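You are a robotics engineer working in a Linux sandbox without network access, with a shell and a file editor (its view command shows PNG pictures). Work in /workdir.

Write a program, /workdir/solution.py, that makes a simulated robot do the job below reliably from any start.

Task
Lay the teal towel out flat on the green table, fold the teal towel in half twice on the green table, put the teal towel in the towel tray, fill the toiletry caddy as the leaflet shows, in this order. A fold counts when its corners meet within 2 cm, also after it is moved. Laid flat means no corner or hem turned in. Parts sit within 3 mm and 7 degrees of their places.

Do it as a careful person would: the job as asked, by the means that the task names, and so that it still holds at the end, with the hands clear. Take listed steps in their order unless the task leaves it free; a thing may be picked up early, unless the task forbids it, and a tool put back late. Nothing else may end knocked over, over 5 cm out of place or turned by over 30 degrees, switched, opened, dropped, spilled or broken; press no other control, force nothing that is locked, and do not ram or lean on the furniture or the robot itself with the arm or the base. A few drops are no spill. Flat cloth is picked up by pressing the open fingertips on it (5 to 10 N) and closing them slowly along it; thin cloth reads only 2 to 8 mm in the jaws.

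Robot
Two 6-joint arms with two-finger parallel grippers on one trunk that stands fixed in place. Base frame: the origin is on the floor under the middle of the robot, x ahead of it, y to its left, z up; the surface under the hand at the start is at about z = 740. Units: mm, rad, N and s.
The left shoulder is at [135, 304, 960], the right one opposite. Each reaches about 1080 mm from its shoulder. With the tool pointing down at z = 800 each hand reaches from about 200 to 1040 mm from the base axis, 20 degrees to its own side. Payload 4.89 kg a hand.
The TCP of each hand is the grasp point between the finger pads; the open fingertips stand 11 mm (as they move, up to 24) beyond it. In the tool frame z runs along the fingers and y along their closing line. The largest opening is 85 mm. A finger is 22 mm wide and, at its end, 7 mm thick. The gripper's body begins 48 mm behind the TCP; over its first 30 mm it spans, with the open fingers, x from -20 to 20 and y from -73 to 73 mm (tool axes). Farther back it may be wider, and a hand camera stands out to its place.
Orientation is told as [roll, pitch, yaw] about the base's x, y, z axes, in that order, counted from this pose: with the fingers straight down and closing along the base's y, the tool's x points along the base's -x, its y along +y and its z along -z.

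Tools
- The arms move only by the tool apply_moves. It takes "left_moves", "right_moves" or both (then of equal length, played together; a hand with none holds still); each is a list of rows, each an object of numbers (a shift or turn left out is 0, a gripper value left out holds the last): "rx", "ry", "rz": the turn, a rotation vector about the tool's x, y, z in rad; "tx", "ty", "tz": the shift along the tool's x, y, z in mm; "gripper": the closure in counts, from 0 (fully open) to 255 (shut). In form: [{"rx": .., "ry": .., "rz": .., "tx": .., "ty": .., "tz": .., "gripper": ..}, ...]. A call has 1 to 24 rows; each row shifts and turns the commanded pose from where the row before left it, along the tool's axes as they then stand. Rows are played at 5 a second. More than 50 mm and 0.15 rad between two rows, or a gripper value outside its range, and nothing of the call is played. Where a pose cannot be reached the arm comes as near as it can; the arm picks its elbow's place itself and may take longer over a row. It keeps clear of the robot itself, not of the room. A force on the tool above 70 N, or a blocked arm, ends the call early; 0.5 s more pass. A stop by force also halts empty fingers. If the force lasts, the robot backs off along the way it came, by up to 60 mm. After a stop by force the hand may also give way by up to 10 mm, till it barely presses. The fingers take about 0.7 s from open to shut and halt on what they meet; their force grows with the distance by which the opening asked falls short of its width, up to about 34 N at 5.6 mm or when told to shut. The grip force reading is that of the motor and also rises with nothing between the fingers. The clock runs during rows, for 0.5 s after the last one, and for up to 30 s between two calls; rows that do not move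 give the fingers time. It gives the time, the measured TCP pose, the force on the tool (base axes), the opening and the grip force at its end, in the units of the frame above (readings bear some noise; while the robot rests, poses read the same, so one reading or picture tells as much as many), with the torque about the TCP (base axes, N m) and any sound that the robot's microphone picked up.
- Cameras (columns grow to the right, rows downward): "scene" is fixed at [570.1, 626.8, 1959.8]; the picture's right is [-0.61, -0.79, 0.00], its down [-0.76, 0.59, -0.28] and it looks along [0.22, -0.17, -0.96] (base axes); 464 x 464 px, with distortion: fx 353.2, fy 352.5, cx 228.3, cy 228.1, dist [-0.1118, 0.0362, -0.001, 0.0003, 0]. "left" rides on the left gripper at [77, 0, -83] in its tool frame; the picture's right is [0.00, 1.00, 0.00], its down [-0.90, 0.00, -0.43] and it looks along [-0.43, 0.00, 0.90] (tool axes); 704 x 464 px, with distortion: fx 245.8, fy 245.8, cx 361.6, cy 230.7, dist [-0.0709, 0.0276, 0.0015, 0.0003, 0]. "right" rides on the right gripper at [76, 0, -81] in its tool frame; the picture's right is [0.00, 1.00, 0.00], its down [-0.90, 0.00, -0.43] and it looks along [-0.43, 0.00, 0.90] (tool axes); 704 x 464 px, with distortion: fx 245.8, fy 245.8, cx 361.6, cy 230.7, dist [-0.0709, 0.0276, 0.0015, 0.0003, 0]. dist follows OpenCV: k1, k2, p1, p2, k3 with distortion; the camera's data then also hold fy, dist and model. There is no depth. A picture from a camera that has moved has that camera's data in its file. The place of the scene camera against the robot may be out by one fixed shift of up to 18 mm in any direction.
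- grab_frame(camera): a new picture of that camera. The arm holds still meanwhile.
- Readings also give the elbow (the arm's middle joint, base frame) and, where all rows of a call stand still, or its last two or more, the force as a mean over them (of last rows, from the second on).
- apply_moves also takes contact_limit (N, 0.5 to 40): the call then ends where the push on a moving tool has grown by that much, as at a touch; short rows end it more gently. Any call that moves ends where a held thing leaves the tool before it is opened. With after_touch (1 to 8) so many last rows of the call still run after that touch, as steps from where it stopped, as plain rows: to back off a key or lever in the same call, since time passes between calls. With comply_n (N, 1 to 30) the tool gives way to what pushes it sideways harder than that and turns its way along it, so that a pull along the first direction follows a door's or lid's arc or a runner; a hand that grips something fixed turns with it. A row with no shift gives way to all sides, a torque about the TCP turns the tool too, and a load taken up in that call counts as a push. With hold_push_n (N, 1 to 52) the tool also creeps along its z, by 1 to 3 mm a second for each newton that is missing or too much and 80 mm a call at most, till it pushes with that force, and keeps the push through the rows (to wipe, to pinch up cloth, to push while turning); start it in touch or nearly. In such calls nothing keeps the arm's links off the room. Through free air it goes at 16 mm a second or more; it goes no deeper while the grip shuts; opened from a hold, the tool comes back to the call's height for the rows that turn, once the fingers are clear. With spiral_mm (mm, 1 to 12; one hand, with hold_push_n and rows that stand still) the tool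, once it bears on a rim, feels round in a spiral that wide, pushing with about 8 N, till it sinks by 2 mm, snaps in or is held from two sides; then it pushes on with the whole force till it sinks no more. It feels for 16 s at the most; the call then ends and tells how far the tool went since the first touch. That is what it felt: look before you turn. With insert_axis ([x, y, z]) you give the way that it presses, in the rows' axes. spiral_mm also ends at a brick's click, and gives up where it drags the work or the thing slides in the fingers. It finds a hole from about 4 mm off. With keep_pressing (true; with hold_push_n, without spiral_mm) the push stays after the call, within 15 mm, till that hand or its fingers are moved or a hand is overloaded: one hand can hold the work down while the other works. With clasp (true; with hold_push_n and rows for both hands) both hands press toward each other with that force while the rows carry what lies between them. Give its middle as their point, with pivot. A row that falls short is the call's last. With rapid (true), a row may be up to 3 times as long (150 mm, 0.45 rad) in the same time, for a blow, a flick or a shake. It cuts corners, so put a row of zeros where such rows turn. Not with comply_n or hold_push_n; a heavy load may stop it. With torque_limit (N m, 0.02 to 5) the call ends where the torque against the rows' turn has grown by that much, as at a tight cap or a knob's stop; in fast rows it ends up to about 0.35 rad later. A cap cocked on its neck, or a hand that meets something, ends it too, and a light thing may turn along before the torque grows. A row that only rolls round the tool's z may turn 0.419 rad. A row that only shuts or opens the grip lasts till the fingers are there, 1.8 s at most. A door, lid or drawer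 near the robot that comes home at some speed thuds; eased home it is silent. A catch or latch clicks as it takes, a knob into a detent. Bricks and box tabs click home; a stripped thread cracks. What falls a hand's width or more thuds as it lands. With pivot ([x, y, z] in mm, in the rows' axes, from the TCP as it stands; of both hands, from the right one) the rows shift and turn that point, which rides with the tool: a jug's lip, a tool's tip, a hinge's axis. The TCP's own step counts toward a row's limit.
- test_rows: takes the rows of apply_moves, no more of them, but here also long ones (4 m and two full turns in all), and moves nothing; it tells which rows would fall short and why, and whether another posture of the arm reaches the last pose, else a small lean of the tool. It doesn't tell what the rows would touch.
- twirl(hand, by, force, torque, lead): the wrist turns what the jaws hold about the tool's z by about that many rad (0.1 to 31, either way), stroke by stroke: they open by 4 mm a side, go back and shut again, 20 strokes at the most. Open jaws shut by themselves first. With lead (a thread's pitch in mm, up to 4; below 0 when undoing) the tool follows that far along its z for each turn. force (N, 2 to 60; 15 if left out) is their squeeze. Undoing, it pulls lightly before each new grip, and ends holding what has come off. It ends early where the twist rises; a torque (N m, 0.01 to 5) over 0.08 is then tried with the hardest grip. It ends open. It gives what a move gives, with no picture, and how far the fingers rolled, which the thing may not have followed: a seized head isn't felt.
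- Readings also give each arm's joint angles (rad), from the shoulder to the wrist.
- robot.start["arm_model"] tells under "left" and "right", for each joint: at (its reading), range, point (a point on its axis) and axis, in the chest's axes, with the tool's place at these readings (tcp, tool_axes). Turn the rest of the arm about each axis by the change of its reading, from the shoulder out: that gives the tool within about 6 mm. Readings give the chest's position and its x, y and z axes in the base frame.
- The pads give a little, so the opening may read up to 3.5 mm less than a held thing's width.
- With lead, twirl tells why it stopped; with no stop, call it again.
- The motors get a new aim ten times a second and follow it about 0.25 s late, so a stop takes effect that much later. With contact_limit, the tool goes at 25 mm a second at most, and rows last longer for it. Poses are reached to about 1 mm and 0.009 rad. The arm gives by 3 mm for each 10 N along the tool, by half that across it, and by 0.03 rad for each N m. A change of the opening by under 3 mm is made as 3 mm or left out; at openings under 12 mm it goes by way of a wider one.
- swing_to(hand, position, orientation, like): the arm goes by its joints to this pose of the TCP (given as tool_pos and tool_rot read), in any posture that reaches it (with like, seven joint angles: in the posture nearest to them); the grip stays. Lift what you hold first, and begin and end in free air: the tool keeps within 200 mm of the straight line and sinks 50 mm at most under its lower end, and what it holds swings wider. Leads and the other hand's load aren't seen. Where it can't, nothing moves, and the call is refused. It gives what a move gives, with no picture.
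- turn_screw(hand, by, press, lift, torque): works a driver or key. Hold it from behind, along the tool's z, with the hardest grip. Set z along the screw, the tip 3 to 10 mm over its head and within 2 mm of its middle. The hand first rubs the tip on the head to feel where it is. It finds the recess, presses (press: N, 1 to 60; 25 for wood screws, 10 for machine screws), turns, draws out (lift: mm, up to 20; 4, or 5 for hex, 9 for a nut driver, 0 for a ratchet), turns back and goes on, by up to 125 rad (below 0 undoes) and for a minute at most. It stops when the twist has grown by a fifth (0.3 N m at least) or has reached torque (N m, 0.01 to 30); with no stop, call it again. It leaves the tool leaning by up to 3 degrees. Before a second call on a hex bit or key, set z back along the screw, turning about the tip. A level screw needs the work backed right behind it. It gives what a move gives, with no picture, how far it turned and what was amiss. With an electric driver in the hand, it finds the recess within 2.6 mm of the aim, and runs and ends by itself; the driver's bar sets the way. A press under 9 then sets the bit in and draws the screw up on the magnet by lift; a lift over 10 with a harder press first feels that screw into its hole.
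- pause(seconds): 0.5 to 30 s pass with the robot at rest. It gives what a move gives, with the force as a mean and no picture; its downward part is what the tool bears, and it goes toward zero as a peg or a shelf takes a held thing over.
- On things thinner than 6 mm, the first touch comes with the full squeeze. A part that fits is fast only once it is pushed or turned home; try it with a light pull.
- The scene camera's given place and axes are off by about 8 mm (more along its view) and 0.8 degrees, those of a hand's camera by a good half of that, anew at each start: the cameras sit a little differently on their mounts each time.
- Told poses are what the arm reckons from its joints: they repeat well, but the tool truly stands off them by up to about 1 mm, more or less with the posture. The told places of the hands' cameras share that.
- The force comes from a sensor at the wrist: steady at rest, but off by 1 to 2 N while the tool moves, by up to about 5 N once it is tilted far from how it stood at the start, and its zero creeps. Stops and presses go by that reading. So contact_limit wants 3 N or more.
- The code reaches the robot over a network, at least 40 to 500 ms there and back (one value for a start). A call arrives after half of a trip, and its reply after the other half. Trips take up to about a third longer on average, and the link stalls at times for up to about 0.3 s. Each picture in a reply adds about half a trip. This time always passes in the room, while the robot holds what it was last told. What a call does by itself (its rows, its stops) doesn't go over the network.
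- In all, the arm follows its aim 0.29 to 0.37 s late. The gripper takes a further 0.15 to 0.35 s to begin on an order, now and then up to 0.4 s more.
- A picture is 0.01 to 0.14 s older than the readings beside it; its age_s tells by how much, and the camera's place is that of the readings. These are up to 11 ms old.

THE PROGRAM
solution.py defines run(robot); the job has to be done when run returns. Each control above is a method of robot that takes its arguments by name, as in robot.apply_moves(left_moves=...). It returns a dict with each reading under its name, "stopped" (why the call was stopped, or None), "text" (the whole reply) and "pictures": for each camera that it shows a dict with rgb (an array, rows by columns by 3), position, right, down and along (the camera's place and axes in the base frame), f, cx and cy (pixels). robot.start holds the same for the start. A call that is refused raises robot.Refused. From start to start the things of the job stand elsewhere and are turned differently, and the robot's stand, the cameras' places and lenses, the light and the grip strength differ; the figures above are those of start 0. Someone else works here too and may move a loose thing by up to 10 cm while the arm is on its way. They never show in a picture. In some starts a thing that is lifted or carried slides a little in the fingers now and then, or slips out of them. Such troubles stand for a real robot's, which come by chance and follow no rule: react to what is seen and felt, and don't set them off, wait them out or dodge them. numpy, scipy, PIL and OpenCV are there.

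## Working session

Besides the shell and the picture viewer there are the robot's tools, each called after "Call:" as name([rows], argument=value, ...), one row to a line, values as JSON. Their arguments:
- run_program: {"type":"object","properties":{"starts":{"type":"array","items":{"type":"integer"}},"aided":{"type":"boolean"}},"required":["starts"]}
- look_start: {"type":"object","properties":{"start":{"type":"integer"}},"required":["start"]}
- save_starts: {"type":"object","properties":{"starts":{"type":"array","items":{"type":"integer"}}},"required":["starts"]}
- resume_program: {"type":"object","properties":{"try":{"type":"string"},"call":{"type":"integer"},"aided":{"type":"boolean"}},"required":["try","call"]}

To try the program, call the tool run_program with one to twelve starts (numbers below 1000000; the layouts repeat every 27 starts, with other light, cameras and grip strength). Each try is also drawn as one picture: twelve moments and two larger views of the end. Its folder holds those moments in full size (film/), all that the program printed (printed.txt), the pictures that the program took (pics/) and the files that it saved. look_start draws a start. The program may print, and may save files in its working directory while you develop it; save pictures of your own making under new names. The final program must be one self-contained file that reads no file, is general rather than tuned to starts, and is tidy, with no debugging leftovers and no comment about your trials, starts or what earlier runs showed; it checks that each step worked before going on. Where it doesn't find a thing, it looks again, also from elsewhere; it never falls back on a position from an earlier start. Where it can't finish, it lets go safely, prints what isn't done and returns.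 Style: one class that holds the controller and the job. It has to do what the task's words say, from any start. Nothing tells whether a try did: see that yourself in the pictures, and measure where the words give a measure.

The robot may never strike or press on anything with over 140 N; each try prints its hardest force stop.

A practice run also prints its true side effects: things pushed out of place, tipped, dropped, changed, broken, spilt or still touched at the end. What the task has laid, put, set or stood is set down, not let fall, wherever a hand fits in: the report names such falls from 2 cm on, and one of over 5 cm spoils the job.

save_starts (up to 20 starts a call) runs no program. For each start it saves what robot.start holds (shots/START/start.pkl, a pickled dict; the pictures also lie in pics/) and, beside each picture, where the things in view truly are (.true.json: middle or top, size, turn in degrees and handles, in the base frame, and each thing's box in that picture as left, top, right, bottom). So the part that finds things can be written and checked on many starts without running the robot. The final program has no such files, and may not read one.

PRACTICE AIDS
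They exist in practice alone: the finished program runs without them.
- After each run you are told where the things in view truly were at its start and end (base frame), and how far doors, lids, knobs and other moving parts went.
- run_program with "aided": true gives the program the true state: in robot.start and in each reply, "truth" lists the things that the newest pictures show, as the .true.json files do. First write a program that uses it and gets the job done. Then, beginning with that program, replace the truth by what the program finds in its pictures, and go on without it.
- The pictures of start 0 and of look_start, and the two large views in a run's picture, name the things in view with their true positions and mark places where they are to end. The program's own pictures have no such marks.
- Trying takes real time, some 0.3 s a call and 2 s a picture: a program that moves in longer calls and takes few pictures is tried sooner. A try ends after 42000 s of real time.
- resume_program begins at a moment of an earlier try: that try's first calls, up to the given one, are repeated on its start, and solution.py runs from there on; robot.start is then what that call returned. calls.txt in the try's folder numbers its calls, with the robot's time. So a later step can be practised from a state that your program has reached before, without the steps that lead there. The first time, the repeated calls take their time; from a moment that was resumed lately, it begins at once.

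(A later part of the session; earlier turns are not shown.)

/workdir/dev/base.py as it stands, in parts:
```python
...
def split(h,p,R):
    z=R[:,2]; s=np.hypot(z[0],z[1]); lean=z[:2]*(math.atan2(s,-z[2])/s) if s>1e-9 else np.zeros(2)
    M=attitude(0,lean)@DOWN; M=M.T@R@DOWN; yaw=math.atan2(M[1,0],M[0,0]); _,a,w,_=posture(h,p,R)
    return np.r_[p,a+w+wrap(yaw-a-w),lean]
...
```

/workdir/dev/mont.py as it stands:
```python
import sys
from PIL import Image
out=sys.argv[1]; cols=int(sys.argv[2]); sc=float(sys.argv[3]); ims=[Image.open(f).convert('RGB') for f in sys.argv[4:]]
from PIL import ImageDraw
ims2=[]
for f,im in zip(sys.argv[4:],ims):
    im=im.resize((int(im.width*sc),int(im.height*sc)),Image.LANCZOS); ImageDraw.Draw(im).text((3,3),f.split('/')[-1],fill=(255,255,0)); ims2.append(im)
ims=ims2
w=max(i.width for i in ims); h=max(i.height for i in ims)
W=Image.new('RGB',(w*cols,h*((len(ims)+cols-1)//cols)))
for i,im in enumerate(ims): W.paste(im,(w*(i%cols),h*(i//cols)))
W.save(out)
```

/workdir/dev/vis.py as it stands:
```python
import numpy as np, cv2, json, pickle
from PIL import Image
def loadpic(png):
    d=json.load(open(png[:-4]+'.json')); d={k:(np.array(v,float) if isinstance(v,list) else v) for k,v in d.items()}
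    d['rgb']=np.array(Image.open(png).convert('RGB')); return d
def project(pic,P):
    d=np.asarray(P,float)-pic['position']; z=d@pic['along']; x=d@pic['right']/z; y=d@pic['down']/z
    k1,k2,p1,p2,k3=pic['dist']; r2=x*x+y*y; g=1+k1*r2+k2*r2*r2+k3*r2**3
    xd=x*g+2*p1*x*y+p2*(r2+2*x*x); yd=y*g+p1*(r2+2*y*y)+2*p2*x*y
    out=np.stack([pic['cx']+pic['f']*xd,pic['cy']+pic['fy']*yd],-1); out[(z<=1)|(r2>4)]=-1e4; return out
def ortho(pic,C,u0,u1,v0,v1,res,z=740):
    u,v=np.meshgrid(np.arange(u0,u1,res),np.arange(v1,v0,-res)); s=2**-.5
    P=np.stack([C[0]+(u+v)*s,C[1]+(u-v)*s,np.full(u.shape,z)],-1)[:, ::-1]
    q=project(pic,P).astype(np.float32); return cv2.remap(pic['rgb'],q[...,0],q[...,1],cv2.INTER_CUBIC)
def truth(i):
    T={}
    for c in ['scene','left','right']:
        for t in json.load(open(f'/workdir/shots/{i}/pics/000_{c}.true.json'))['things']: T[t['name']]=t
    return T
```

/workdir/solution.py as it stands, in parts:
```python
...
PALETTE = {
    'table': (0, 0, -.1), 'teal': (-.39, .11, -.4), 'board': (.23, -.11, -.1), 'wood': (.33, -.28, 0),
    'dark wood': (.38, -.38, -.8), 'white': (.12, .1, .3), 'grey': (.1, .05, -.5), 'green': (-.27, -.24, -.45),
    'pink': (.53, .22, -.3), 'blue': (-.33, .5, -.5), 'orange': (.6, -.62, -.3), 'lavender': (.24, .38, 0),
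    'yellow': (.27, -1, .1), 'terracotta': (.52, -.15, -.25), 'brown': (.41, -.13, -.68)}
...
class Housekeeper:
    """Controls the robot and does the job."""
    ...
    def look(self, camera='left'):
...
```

```bash
cd /workdir && for k in 13 5; do echo == $k; grep -v "caddy\|force on the tool\|flatspot" runs/027_start$k/log.txt 2>/dev/null | cut -c1-130 | tail -n +3 | head -100; done
```

```text
== 13
#30 t65 SEE (70,302,3) (-65,244,2) (-127,281,9) (110,130,6) open 0.26 top 68
      area 0.258 box (210,211) room 97 (-107,156)f17 (-125,278)f40 (-52,283)f26 (63,300)f24 (63,306)f23 (88,240)f25 (111,131)f5 (1
#34 t84 pinch l(96,141,3) o6.1
#36 t91  carry l(-131,205,635) OFF(2,-5,-5) | (-80,164,389) (-124,205,145) (-133,239,257) (-127,208,636) open 0.11 top 649
#43 t110 tail None (-113,196,172) o3.2 | (-45,183,392) (-122,193,143) (-175,243,257) (-127,207,636) open 0.12 top 649
#45 t117  carry r(-256,125,380) l(173,-30,381) | (-5,48,217) (-272,126,355) (-139,74,165) (178,-29,381) open 0.2 top 417
#46 t122  carry r(-171,360,55) l(257,203,54) | (35,154,4) (-188,357,30) (-120,124,3) (262,204,55) open 0.47 top 92
#48 t126  letgo (20,158,4) (-188,359,29) (-140,122,3) (210,235,14) open 0.53 top 93
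#52 t133 NEAR (-136,155) (20,158,4) (-188,359,29) (-140,122,3) (210,235,14) open 0.53 top 93
      found [-140.4  122.2] f3
#56 t151 pinch l(-136,141,4) o6.7
#58 t159  carry l(74,140,455) r(-151,140,460) | (-150,59,171) (-166,140,433) (88,139,453) (8,130,73) open 0.13 top 491
#59 t162  carry r(-158,-56,425) OFF(-4,-9,0) l(73,-60,425) | (-147,-124,130) (-166,-57,395) (86,-63,422) (17,-36,40) open 0.14 top
#61 t170  carry r(-186,214,105) l(74,215,105) | (-289,-16,-26) (-206,207,93) (88,214,101) (-6,-15,-115) open 0.6 top 146
#62 t170   drape {'lead': -45.0, 'width': 259.0}
#63 t175  carry r(-186,387,14) l(72,432,13) | (-232,106,31) (-204,375,6) (86,432,12) (43,50,4) open 0.83 top 55
#65 t179  letgo (-229,113,32) (-178,367,8) (86,466,9) (38,52,4) open 0.88 top 32
#70 t189 SEE (-229,113,32) (-178,367,8) (86,466,9) (38,52,4) open 0.88 top 32
      area 0.911 box (296,421) room -4 (-248,109)f6 (-201,437)f4 (85,467)f4 (38,49)f4
#72 t193 NEAR (38,49) (-229,113,32) (-178,367,8) (86,466,9) (38,52,4) open 0.88 top 32
      found [37.4 50. ] f4
#76 t208 pinch r(-229,114,32) o1.6 l(25,62,3) o2.9
#77 t211  carry r(-230,125,275) l(24,71,276) | (-231,124,274) (-179,217,16) (95,283,9) (38,68,279) open 0.53 top 279
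#78 t214  carry r(-185,-60,425) l(73,-59,426) | (-185,-61,423) (-188,-94,4) (95,-103,14) (86,-60,430) open 0.14 top 430
    #79 stopped in row 11 (right hand): the held thing left the tool; the comm | stopped in row 11 (right hand): the held thing le
#79 t217  carry r(-186,4,182) OFF(-150,145,75) l(74,7,182) OFF(-146,148,77) | (69,4,-93) (49,-24,-339) (22,9,-213) (87,7,186) open
the towel slipped from the fingers
#86 t238  letgo (-9,236,16) (-53,220,3) (-89,110,11) (-41,383,12) open 0.3 top 65
#90 t244 SEE (-9,236,16) (-53,220,3) (-89,110,11) (-41,383,12) open 0.3 top 65
      area 0.299 box (184,294) room 82 (-73,104)f20 (-124,154)f20 (-152,257)f7 (-48,385)f10 (53,108)f12
#95 t268 pinch l(-38,360,3) o6.7
#97 t275  carry l(-126,200,636) | (-137,240,392) (-178,212,146) (-93,130,267) (-119,209,650) open 0.13 top 650
#103 t289 tail None (-153,216,173) o5.1 | (-131,233,391) (-162,211,146) (-77,125,270) (-119,209,650) open 0.12 top 650
#105 t296  carry r(-256,127,380) l(169,-32,379) | (22,27,176) (-272,126,357) (-146,111,185) (182,-26,390) open 0.23 top 410
#106 t302  carry r(-171,359,55) l(258,202,54) | (46,86,6) (-185,355,32) (-120,187,3) (269,210,69) open 0.47 top 86
#108 t307  letgo (44,92,6) (-185,355,31) (-129,180,3) (240,280,54) open 0.54 top 82
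#112 t315 NEAR (-136,155) (44,92,6) (-185,355,31) (-129,180,3) (240,280,54) open 0.54 top 82
      found [-129.9  179.3] f5
#116 t328 pinch l(-123,198,3) o4.0
#118 t336  carry l(17,138,457) r(-151,139,460) | (-40,196,151) (-165,136,436) (29,137,450) (-24,98,63) open 0.08 top 485
#119 t339  carry r(-154,-41,423) OFF(-28,-55,-2) F7 l(72,-61,426) F6 | (-157,89,134) (-161,-44,396) (83,-64,418) (20,-40,32) open 
#121 t346  carry r(-149,216,106) l(77,216,104) | (-120,-7,-40) (-171,213,90) (90,216,97) (0,-5,-120) open 0.48 top 130
#122 t346   drape {'lead': -39.9, 'width': 221.4}
#123 t350  carry r(-149,392,13) l(73,431,12) | (-93,112,3) (-166,378,2) (88,431,5) (43,47,5) open 0.68 top 37
#125 t354  letgo (-93,112,3) (-143,375,15) (89,461,11) (43,47,5) open 0.72 top 42
#130 t362 SEE (-93,112,3) (-143,375,15) (89,461,11) (43,47,5) open 0.72 top 42
      area 0.753 box (249,419) room 61 (-169,86)f6 (-154,435)f32 (-162,424)f20 (-152,423)f26 (88,463)f4 (43,45)f3
#135 t387 pinch l(31,64,3) o6.4
#137 t394  carry l(-131,201,636) | (-138,223,392) (-95,266,146) (-150,229,272) (-126,200,628) open 0.14 top 649
#143 t411 tail None (-125,253,249) o3.5 | (-136,215,391) (-106,244,146) (-153,211,272) (-126,200,627) open 0.13 top 648
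#144 t417  carry r(-256,125,379) l(103,-5,381) | (-107,71,226) (-288,116,279) (-144,118,155) (107,-9,371) open 0.19 top 419
#145 t422  carry r(-172,360,55) l(188,228,53) | (-59,198,12) (-220,293,12) (-140,156,3) (192,225,45) open 0.38 top 94
#147 t426  letgo (-68,200,12) (-233,290,18) (-146,153,3) (140,236,4) open 0.45 top 41
#152 t437 SEE (-68,200,12) (-233,290,18) (-146,153,3) (140,236,4) open 0.45 top 41
      area 0.457 box (246,353) room 3 (-148,152)f5 (-234,305)f16 (-213,389)f9 (127,321)f13 (142,237)f8 (78,219)f14
#156 t456 pinch l(-137,184,3) o6.1
#158 t463  carry l(-128,201,638) | (-111,276,180) (-156,190,393) (-140,175,632) (-183,183,292) open 0.11 top 652
#164 t477 tail None (-101,264,217) o3.2 | (-109,261,179) (-153,197,392) (-140,175,632) (-181,193,290) open 0.11 top 652
#165 t483  carry r(-257,126,380) l(136,-18,381) | (-279,126,349) (-23,41,205) (112,-36,383) (-133,94,175) open 0.13 top 420
#166 t488  carry r(-171,361,56) l(222,216,54) | (-193,356,24) (13,143,5) (204,193,55) (-107,167,3) open 0.4 top 96
#168 t492  letgo (-197,368,5) (14,139,5) (268,218,14) (-103,167,3) open 0.51 top 40
#173 t503 SEE (-197,368,5) (14,139,5) (268,218,14) (-103,167,3) open 0.51 top 40
      area 0.526 box (215,492) room -2 (12,137)f6 (-105,164)f5 (-195,370)f48 (277,225)f9
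#177 t518 pinch l(-89,195,3) o0.0
the fingers did not catch the towel
#185 t533 SEE (-199,367,5) (10,138,5) (270,219,17) (-103,168,4) open 0.51 top 39
      area 0.524 box (212,497) room -1 (9,135)f7 (-104,167)f4 (-198,367)f46 (281,227)f10
#189 t548 pinch l(-83,203,4) o0.0
the fingers did not catch the towel
FAILED the towel does not lie folded in its tray
== 5
#29 t50 SEE (77,300,3) (-59,242,2) (-120,279,9) (117,129,6) open 0.26 top 68
      area 0.257 box (209,212) room 32 (45,87)f19 (-42,165)f18 (-101,153)f19 (-122,285)f28 (-48,280)f27 (73,299)f24 (94,259)f26 (9
#33 t63 pinch l(106,139,3) o3.6
#35 t70  carry l(-64,202,637) | (23,179,408) (-83,201,150) (-96,196,242) (-64,201,638) open 0.11 top 652
#42 t86 tail None (-67,212,176) o2.9 | (21,186,406) (-81,214,147) (-109,213,243) (-64,201,637) open 0.11 top 651
#43 t92  carry r(-250,124,380) l(175,-29,380) | (0,55,211) (-276,126,361) (-143,64,166) (174,-30,381) open 0.21 top 419
#44 t96  carry r(-166,359,55) l(262,203,54) | (39,152,4) (-193,356,36) (-120,129,3) (262,202,55) open 0.47 top 95
#46 t99  letgo (25,155,4) (-193,356,36) (-139,132,3) (235,259,9) open 0.51 top 96
#50 t106 NEAR (-130,155) (25,155,4) (-193,356,36) (-139,132,3) (235,259,9) open 0.51 top 96
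      found [-138.5  133.3] f3
#54 t118 pinch l(-131,152,3) o2.9
#56 t125  carry l(65,140,455) r(-145,140,460) | (-41,105,179) (-178,140,450) (75,144,448) (-11,154,70) open 0.14 top 503
#57 t127  carry r(-131,-60,425) l(78,-60,425) | (-44,-95,141) (-163,-54,414) (87,-60,414) (11,-43,41) open 0.14 top 468
#59 t135  carry r(-173,215,104) l(80,215,105) | (-129,-36,-24) (-201,212,100) (89,219,95) (4,-27,-110) open 0.52 top 148
#60 t135   drape {'lead': -45.0, 'width': 251.6}
#61 t138  carry r(-173,369,15) F6 l(78,413,13) | (-104,91,8) (-199,365,11) (87,423,10) (40,34,6) open 0.7 top 60
#63 t143  letgo (-103,92,8) (-170,351,29) (92,440,8) (40,34,6) open 0.78 top 29
#68 t149 SEE (-103,92,8) (-170,351,29) (92,440,8) (40,34,6) open 0.78 top 29
      area 0.802 box (285,418) room 28 (-176,73)f7 (-200,421)f6 (93,446)f8 (41,33)f5
#73 t171 pinch l(31,46,3) o5.5
#75 t178  carry l(-64,200,637) | (-41,139,375) (-42,269,153) (-55,103,288) (-66,194,646) open 0.16 top 653
#81 t191 tail None (-54,237,261) o2.9 | (-57,135,374) (-15,241,154) (-73,102,287) (-66,194,646) open 0.14 top 653
#82 t196  carry r(-250,125,380) l(95,-2,380) | (-127,66,242) (-257,107,266) (-159,122,142) (96,-3,390) open 0.18 top 422
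#83 t200  carry r(-167,361,55) l(184,235,56) | (-68,201,9) (-173,265,18) (-153,151,3) (185,233,67) open 0.37 top 96
#85 t203  letgo (-69,201,9) (-181,274,24) (-153,151,3) (192,251,12) open 0.44 top 50
#90 t212 SEE (-69,201,9) (-181,274,24) (-153,151,3) (192,251,12) open 0.44 top 50
      area 0.453 box (233,375) room -3 (-154,150)f5 (-207,302)f18 (-191,380)f9 (197,247)f13
#94 t229 pinch l(-175,370,8) o7.2
#96 t236  carry l(-63,202,637) OFF(5,2,-3) | (-152,258,373) (-123,202,547) (-7,225,334) (4,168,226) open 0.13 top 646
#102 t248 tail None (20,163,258) o2.9 | (-134,182,357) (-112,185,542) (-14,229,333) (58,168,243) open 0.12 top 645
    #103 stopped in row 11 (right hand): the held thing left the tool; the comm | stopped in row 11 (right hand): the held thing l
#103 t251  carry r(-167,137,341) OFF(69,50,-41) l(52,61,459) OFF(6,-82,78) | (-67,-52,220) (24,42,359) (70,126,155) (64,7,42) open
the towel slipped from the fingers
#111 t275  letgo (-22,320,3) (-131,368,5) (8,248,7) (-116,107,3) open 0.32 top 54
#115 t280 SEE (-22,320,3) (-131,368,5) (8,248,7) (-116,107,3) open 0.32 top 54
      area 0.325 box (175,337) room 58 (-165,174)f22 (-163,354)f13 (-108,419)f15 (12,319)f8 (-8,222)f19 (-78,68)f17
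#120 t298 pinch l(-15,313,8) o4.8
#121 t303  carry l(-67,199,637) | (-61,206,621) (-38,269,513) (-16,228,509) (-38,192,356) open 0.12 top 643
#127 t316 tail None (-70,142,370) o4.3 | (-61,206,620) (-41,267,511) (-19,228,508) (-30,167,357) open 0.11 top 643
#128 t321  carry r(-252,124,379) F9 l(-8,36,380) F9 | (-7,34,360) (-26,44,239) (-60,32,256) (-221,118,342) open 0.14 top 432
#129 t325  carry r(-168,359,55) F11 l(81,271,57) F12 | (83,269,37) (45,182,4) (17,198,14) (-143,373,19) open 0.19 top 108
#131 t330  letgo (57,303,14) (37,185,4) (13,202,19) (-220,349,3) open 0.35 top 41
#136 t340 SEE (57,303,14) (37,185,4) (13,202,19) (-220,349,3) open 0.35 top 41
      area 0.352 box (156,352) room -1 (-63,247)f11 (-221,349)f5 (127,289)f11 (39,186)f7
#140 t352 pinch l(-196,367,3) o3.1
#142 t358  carry l(-67,202,637) | (-4,192,378) (-110,213,177) (27,245,301) (-78,201,618) open 0.13 top 655
#154 t382 tail None (-64,197,189) o2.4 | (3,192,379) (-91,204,179) (36,235,305) (-78,201,618) open 0.12 top 655
#155 t388  carry r(-251,125,379) l(162,-25,380) | (-6,8,179) (-280,127,381) (-130,109,230) (144,-22,372) open 0.23 top 425
#156 t392  carry r(-166,361,56) l(248,209,55) | (36,93,6) (-195,356,58) (-81,226,3) (231,209,45) open 0.45 top 102
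#158 t395  letgo (25,94,6) (-195,356,58) (-102,219,3) (236,230,17) open 0.51 top 104
#162 t402 NEAR (-130,155) (25,94,6) (-195,356,58) (-102,219,3) (236,230,17) open 0.51 top 104
      found [-103.3  222. ] f9
#166 t418 pinch l(-97,241,5) o4.0
#168 t425  carry l(-8,142,457) r(-145,141,459) | (-134,148,160) (-173,142,470) (14,140,455) (-35,97,72) open 0.07 top 508
#169 t428  carry r(-59,-60,426) l(80,-60,425) | (-49,-21,132) (-88,-52,429) (101,-62,422) (43,-52,37) open 0.09 top 471
#171 t437  carry r(-131,215,106) l(79,216,105) | (-187,-11,2) (-153,214,124) (101,214,101) (9,-46,-110) open 0.44 top 155
#172 t437   drape {'lead': -35.9, 'width': 211.0}
#173 t440  carry r(-132,378,13) l(80,413,14) F6 | (-179,136,5) (-156,373,31) (102,411,17) (61,37,7) open 0.61 top 63
#175 t443  letgo (-179,136,5) (-135,480,7) (91,448,9) (61,37,7) open 0.67 top 32
#180 t450 SEE (-179,136,5) (-135,480,7) (91,448,9) (61,37,7) open 0.67 top 32
      area 0.686 box (255,430) room 25 (-2,41)f23 (-180,137)f3 (-137,482)f26 (91,452)f3 (61,37)f5
#185 t477 pinch l(68,428,10) o6.5
#187 t484  carry l(-63,204,637) | (-105,151,170) (-54,206,376) (-40,223,625) (-89,263,283) open 0.11 top 642
#193 t496 tail None (-46,149,185) o2.4 | (-69,156,171) (-60,207,376) (-40,223,625) (-96,262,283) open 0.1 top 642
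#194 t501  carry r(-250,126,379) l(170,-29,381) | (-278,128,377) (-6,28,198) (190,-28,355) (-126,58,196) open 0.16 top 427
#195 t506  carry r(-165,360,56) l(255,207,55) | (-193,356,54) (30,138,18) (280,218,36) (-89,163,7) open 0.37 top 103
#197 t509  letgo (-193,356,53) (20,144,18) (246,211,10) (-105,158,7) open 0.43 top 104
#201 t515 NEAR (-130,155) (-192,355,53) (20,144,18) (246,211,10) (-105,158,7) open 0.43 top 105
      found [-105.1  157.9] f4
#205 t528 pinch l(-100,177,4) o4.0
#207 t535  carry l(52,143,454) OFF(4,0,-6) r(-144,140,459) | (-170,141,466) (-81,61,175) (28,155,68) (55,140,467) open 0.11 top 50
#208 t539  carry r(-117,-59,426) l(78,-60,426) | (-143,-52,431) (-62,-91,136) (45,-11,41) (83,-61,438) open 0.13 top 472
#210 t547  carry r(-177,215,104) l(79,215,104) | (-200,214,119) (-243,-36,-37) (36,-16,-118) (85,213,117) open 0.58 top 151
#211 t547   drape {'lead': -39.1, 'width': 252.1}
#212 t550  carry r(-173,375,12) l(79,413,14) F6 | (-197,370,26) (-215,78,16) (78,40,3) (81,406,25) open 0.84 top 59
#214 t554  letgo (-187,481,3) (-215,79,16) (78,41,3) (98,452,4) open 0.97 top 16
#219 t562 SEE (-187,481,3) (-215,79,16) (78,41,3) (98,452,4) open 0.97 top 16
      area 0.999 box (301,423) room 4 (-223,74)f7 (-189,484)f7 (100,454)f4 (77,41)f4
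RESULT flat t562
#219 t562   foldspot [-203.   36.    0.]
#221 t565 NEAR (77,41) (-187,481,3) (-215,79,16) (78,41,3) (98,452,4) open 0.97 top 16
      found [77.6 41. ] f4
#225 t580 pinch r(-204,82,3) o7.2 l(63,54,3) o4.0
#226 t583  carry r(-205,93,276) l(60,63,277) | (-188,300,3) (-217,95,292) (77,60,274) (99,260,5) open 0.51 top 292
#227 t586  carry r(-191,-60,425) l(75,-60,424) | (-195,-61,24) (-204,-56,439) (92,-61,422) (98,-60,34) open 0.06 top 442
#228 t591  carry r(-191,215,105) l(75,216,105) | (-189,1,-146) (-204,215,120) (92,215,103) (105,0,-132) open 0.56 top 120
#229 t591   drape {'lead': 4.0, 'width': 268.2}
#230 t595  carry r(-192,255,165) l(77,252,165) | (-190,35,6) (-204,254,180) (94,251,163) (107,45,5) open 0.59 top 180
#231 t595 NEAR (92,36) (-190,35,6) (-204,254,180) (94,251,163) (107,45,5) open 0.6 top 180
      found [106.5  45.7] f3
#232 t599  carry r(-176,68,24) l(92,78,25) | (-190,35,6) (-188,69,39) (109,78,22) (107,45,5) open 0.51 top 39
#234 t603  letgo (-190,35,6) (-185,38,15) (110,50,9) (107,45,3) open 0.52 top 20
FAILED the towel does not lie folded in its tray
```

```bash
cd /workdir && ls runs/027_start12/pics/*.png runs/027_start5/pics/*.png | sed 's#runs/027_start##;s#/pics/#:#' | tr '\n' ' ' | cut -c1-1500; ls runs/027_start12/film runs/027_start22/film runs/027_start2/film | tr '\n' ' '
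```

```text
12:000_left.png 12:000_right.png 12:000_scene.png 12:004_scene.png 12:006_left.png 12:009_left.png 12:011_left.png 12:014_left.png 12:017_left.png 12:019_left.png 12:022_left.png 12:024_left.png 12:027_left.png 12:029_left.png 12:032_left.png 12:035_left.png 12:037_left.png 12:050_right.png 12:053_right.png 12:065_left.png 12:067_left.png 12:081_left.png 12:088_left.png 12:091_left.png 12:093_left.png 12:104_left.png 12:111_left.png 12:113_left.png 12:115_left.png 12:125_left.png 12:128_left.png 12:135_left.png 12:137_left.png 12:139_left.png 12:149_left.png 12:156_left.png 12:158_left.png 12:160_left.png 12:162_left.png 12:170_left.png 12:172_left.png 12:185_left.png 12:187_left.png 12:189_left.png 12:191_left.png 12:193_left.png 12:195_left.png 5:000_left.png 5:000_right.png 5:000_scene.png 5:004_scene.png 5:006_left.png 5:009_left.png 5:011_left.png 5:014_left.png 5:016_left.png 5:019_left.png 5:021_left.png 5:024_left.png 5:026_left.png 5:029_left.png 5:031_left.png 5:034_left.png 5:036_left.png 5:049_right.png 5:052_right.png 5:064_left.png 5:066_left.png 5:080_left.png 5:087_left.png 5:089_left.png 5:101_right.png 5:103_right.png 5:114_left.png 5:116_left.png 5:126_right.png 5:129_right.png 5:144_left.png 5:146_left.png 5:156_right.png 5:158_right.png 5:168_left.png 5:170_left.png 5:179_right.png 5:182_right.png 5:186_right.png 5:188_right.png 5:197_left.png 5:199_left.png 5:211_left.png 5:217_left.png 5:219_left.png 5:230_right.png 5:232_right.png 5:241_left.png 5:243_
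runs/027_start12/film: 00_0s.png 01_20s.png 02_40s.png 03_75s.png 04_102s.png 05_120s.png 06_159s.png 07_186s.png 08_232s.png 09_290s.png 10_340s.png 11_419s.png  runs/027_start2/film: 00_0s.png 01_20s.png 02_48s.png 03_68s.png 04_90s.png 05_112s.png 06_151s.png 07_186s.png 08_240s.png 09_282s.png 10_348s.png 11_398s.png  runs/027_start22/film: 00_0s.png 01_19s.png 02_48s.png 03_73s.png 04_91s.png 05_116s.png 06_144s.png 07_188s.png 08_221s.png 09_264s.png 10_331s.png 11_390s.png 
```

```bash
cd /workdir && python3 dev/mont.py /tmp/m.png 3 0.75 runs/027_start12/pics/067_left.png runs/027_start12/pics/081_left.png runs/027_start12/pics/088_left.png runs/027_start12/film/06_159s.png runs/027_start22/film/06_144s.png runs/027_start2/film/07_186s.png runs/027_start5/pics/066_left.png runs/027_start5/pics/080_left.png runs/027_start5/pics/087_left.png
```

```text
(no output)
```

View /tmp/m.png

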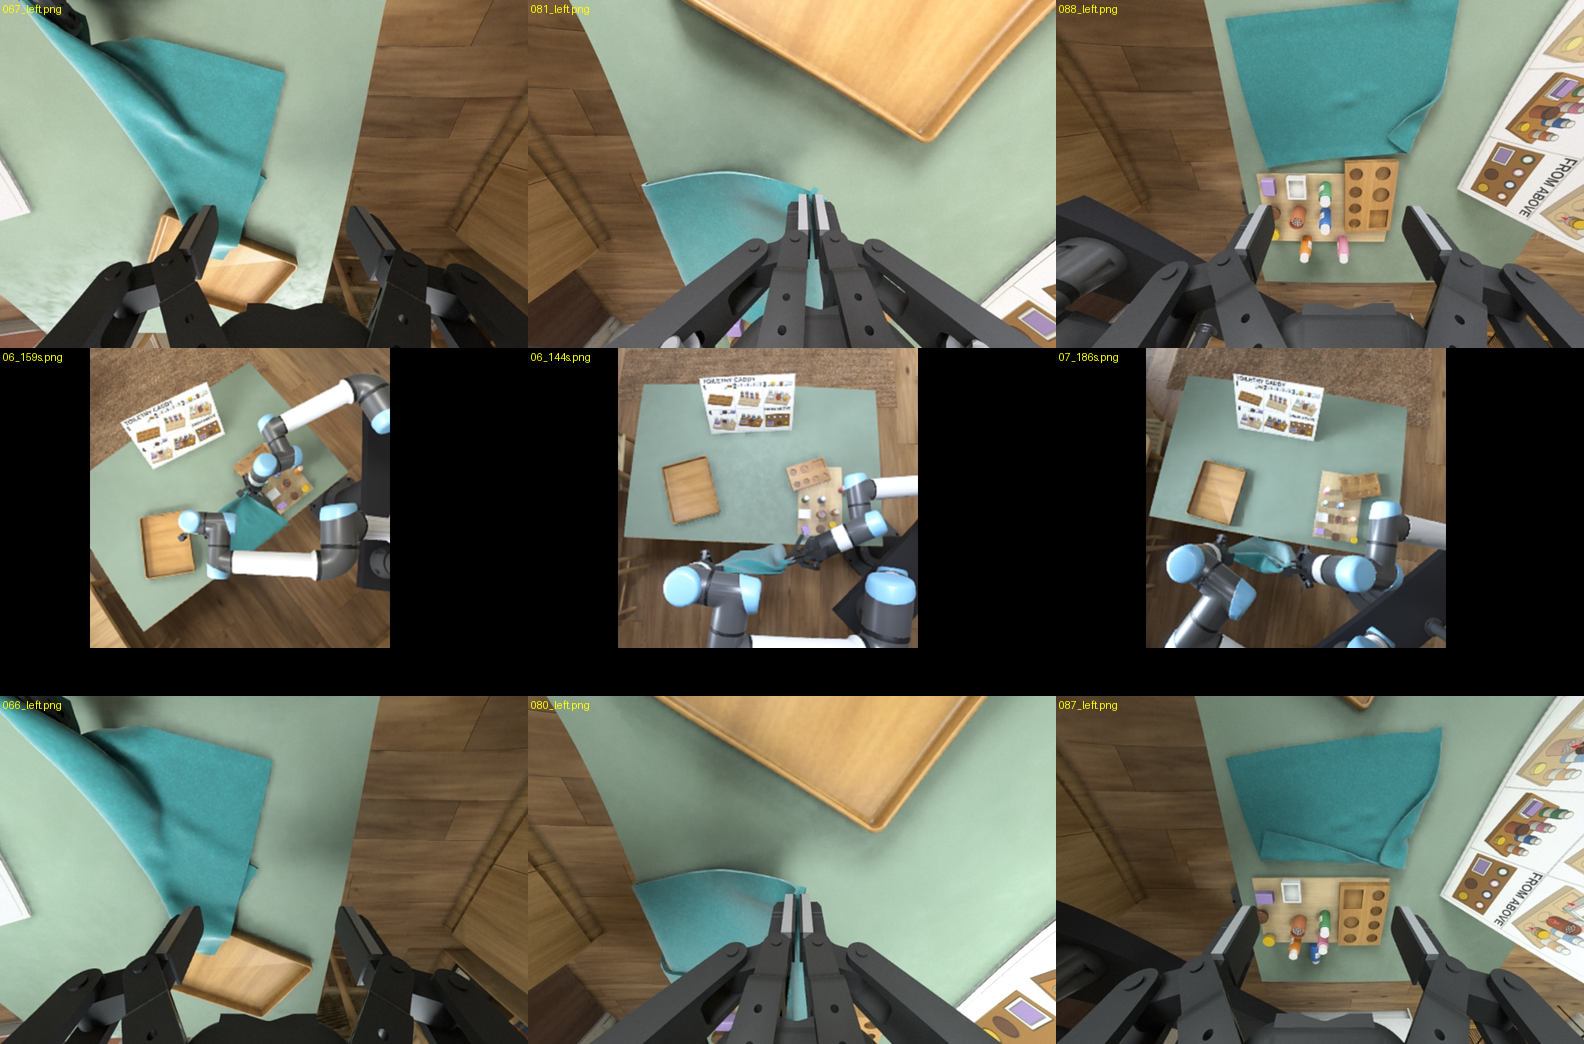

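```bash
cd /workdir && cat > dev/labels.py <<'E'
import sys; sys.path.insert(0,'/workdir'); sys.path.insert(0,'/workdir/dev')
from solution import *
import builtins; print=builtins.print
from vis import loadpic
from PIL import Image
COL={'table':(150,190,160),'teal':(0,140,140),'board':(220,190,140),'wood':(200,150,80),'dark wood':(90,60,30),'white':(255,255,255),'grey':(120,120,120),'green':(0,200,0),'pink':(255,100,180),'blue':(0,0,255),'orange':(255,130,0),'lavender':(180,140,255),'yellow':(255,255,0),'terracotta':(200,80,50),'brown':(110,50,40)}
class Rb:
    start={}
    def grab_frame(s,camera): return {'pictures':{camera:s.p}}
def view(k,f):
    cam=f.split('_')[-1][:-4]; k.robot.p=loadpic(f); return k.look(cam)
def keeper():
    k=Housekeeper(Rb()); k.gripper_mask=lambda c,v:np.zeros(v['rgb'].shape[:2],bool); return k
if __name__=='__main__':
    rows=[]
    for f in sys.argv[1:]:
        k=keeper(); v=view(k,f); lab=np.array([COL[n] for n in PALETTE],np.uint8)[v['label']]
        rows.append(np.vstack([v['rgb'][:300,150:600],lab[:300,150:600]]))
    Image.fromarray(np.hstack(rows)).save('/tmp/m.png')
E
ls runs/027_start2/pics/*_right.png runs/027_start13/pics/*_right.png | tr '\n' ' '; python3 dev/labels.py $(ls runs/027_start2/pics/*_right.png | sed -n 2,3p) runs/027_start5/pics/101_right.png runs/027_start5/pics/103_right.png
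```

```text
runs/027_start13/pics/000_right.png runs/027_start13/pics/051_right.png runs/027_start13/pics/054_right.png runs/027_start13/pics/128_right.png runs/027_start13/pics/130_right.png runs/027_start13/pics/175_right.png runs/027_start13/pics/177_right.png runs/027_start13/pics/198_right.png runs/027_start13/pics/201_right.png runs/027_start2/pics/000_right.png runs/027_start2/pics/048_right.png runs/027_start2/pics/051_right.png runs/027_start2/pics/076_right.png runs/027_start2/pics/078_right.png 
```

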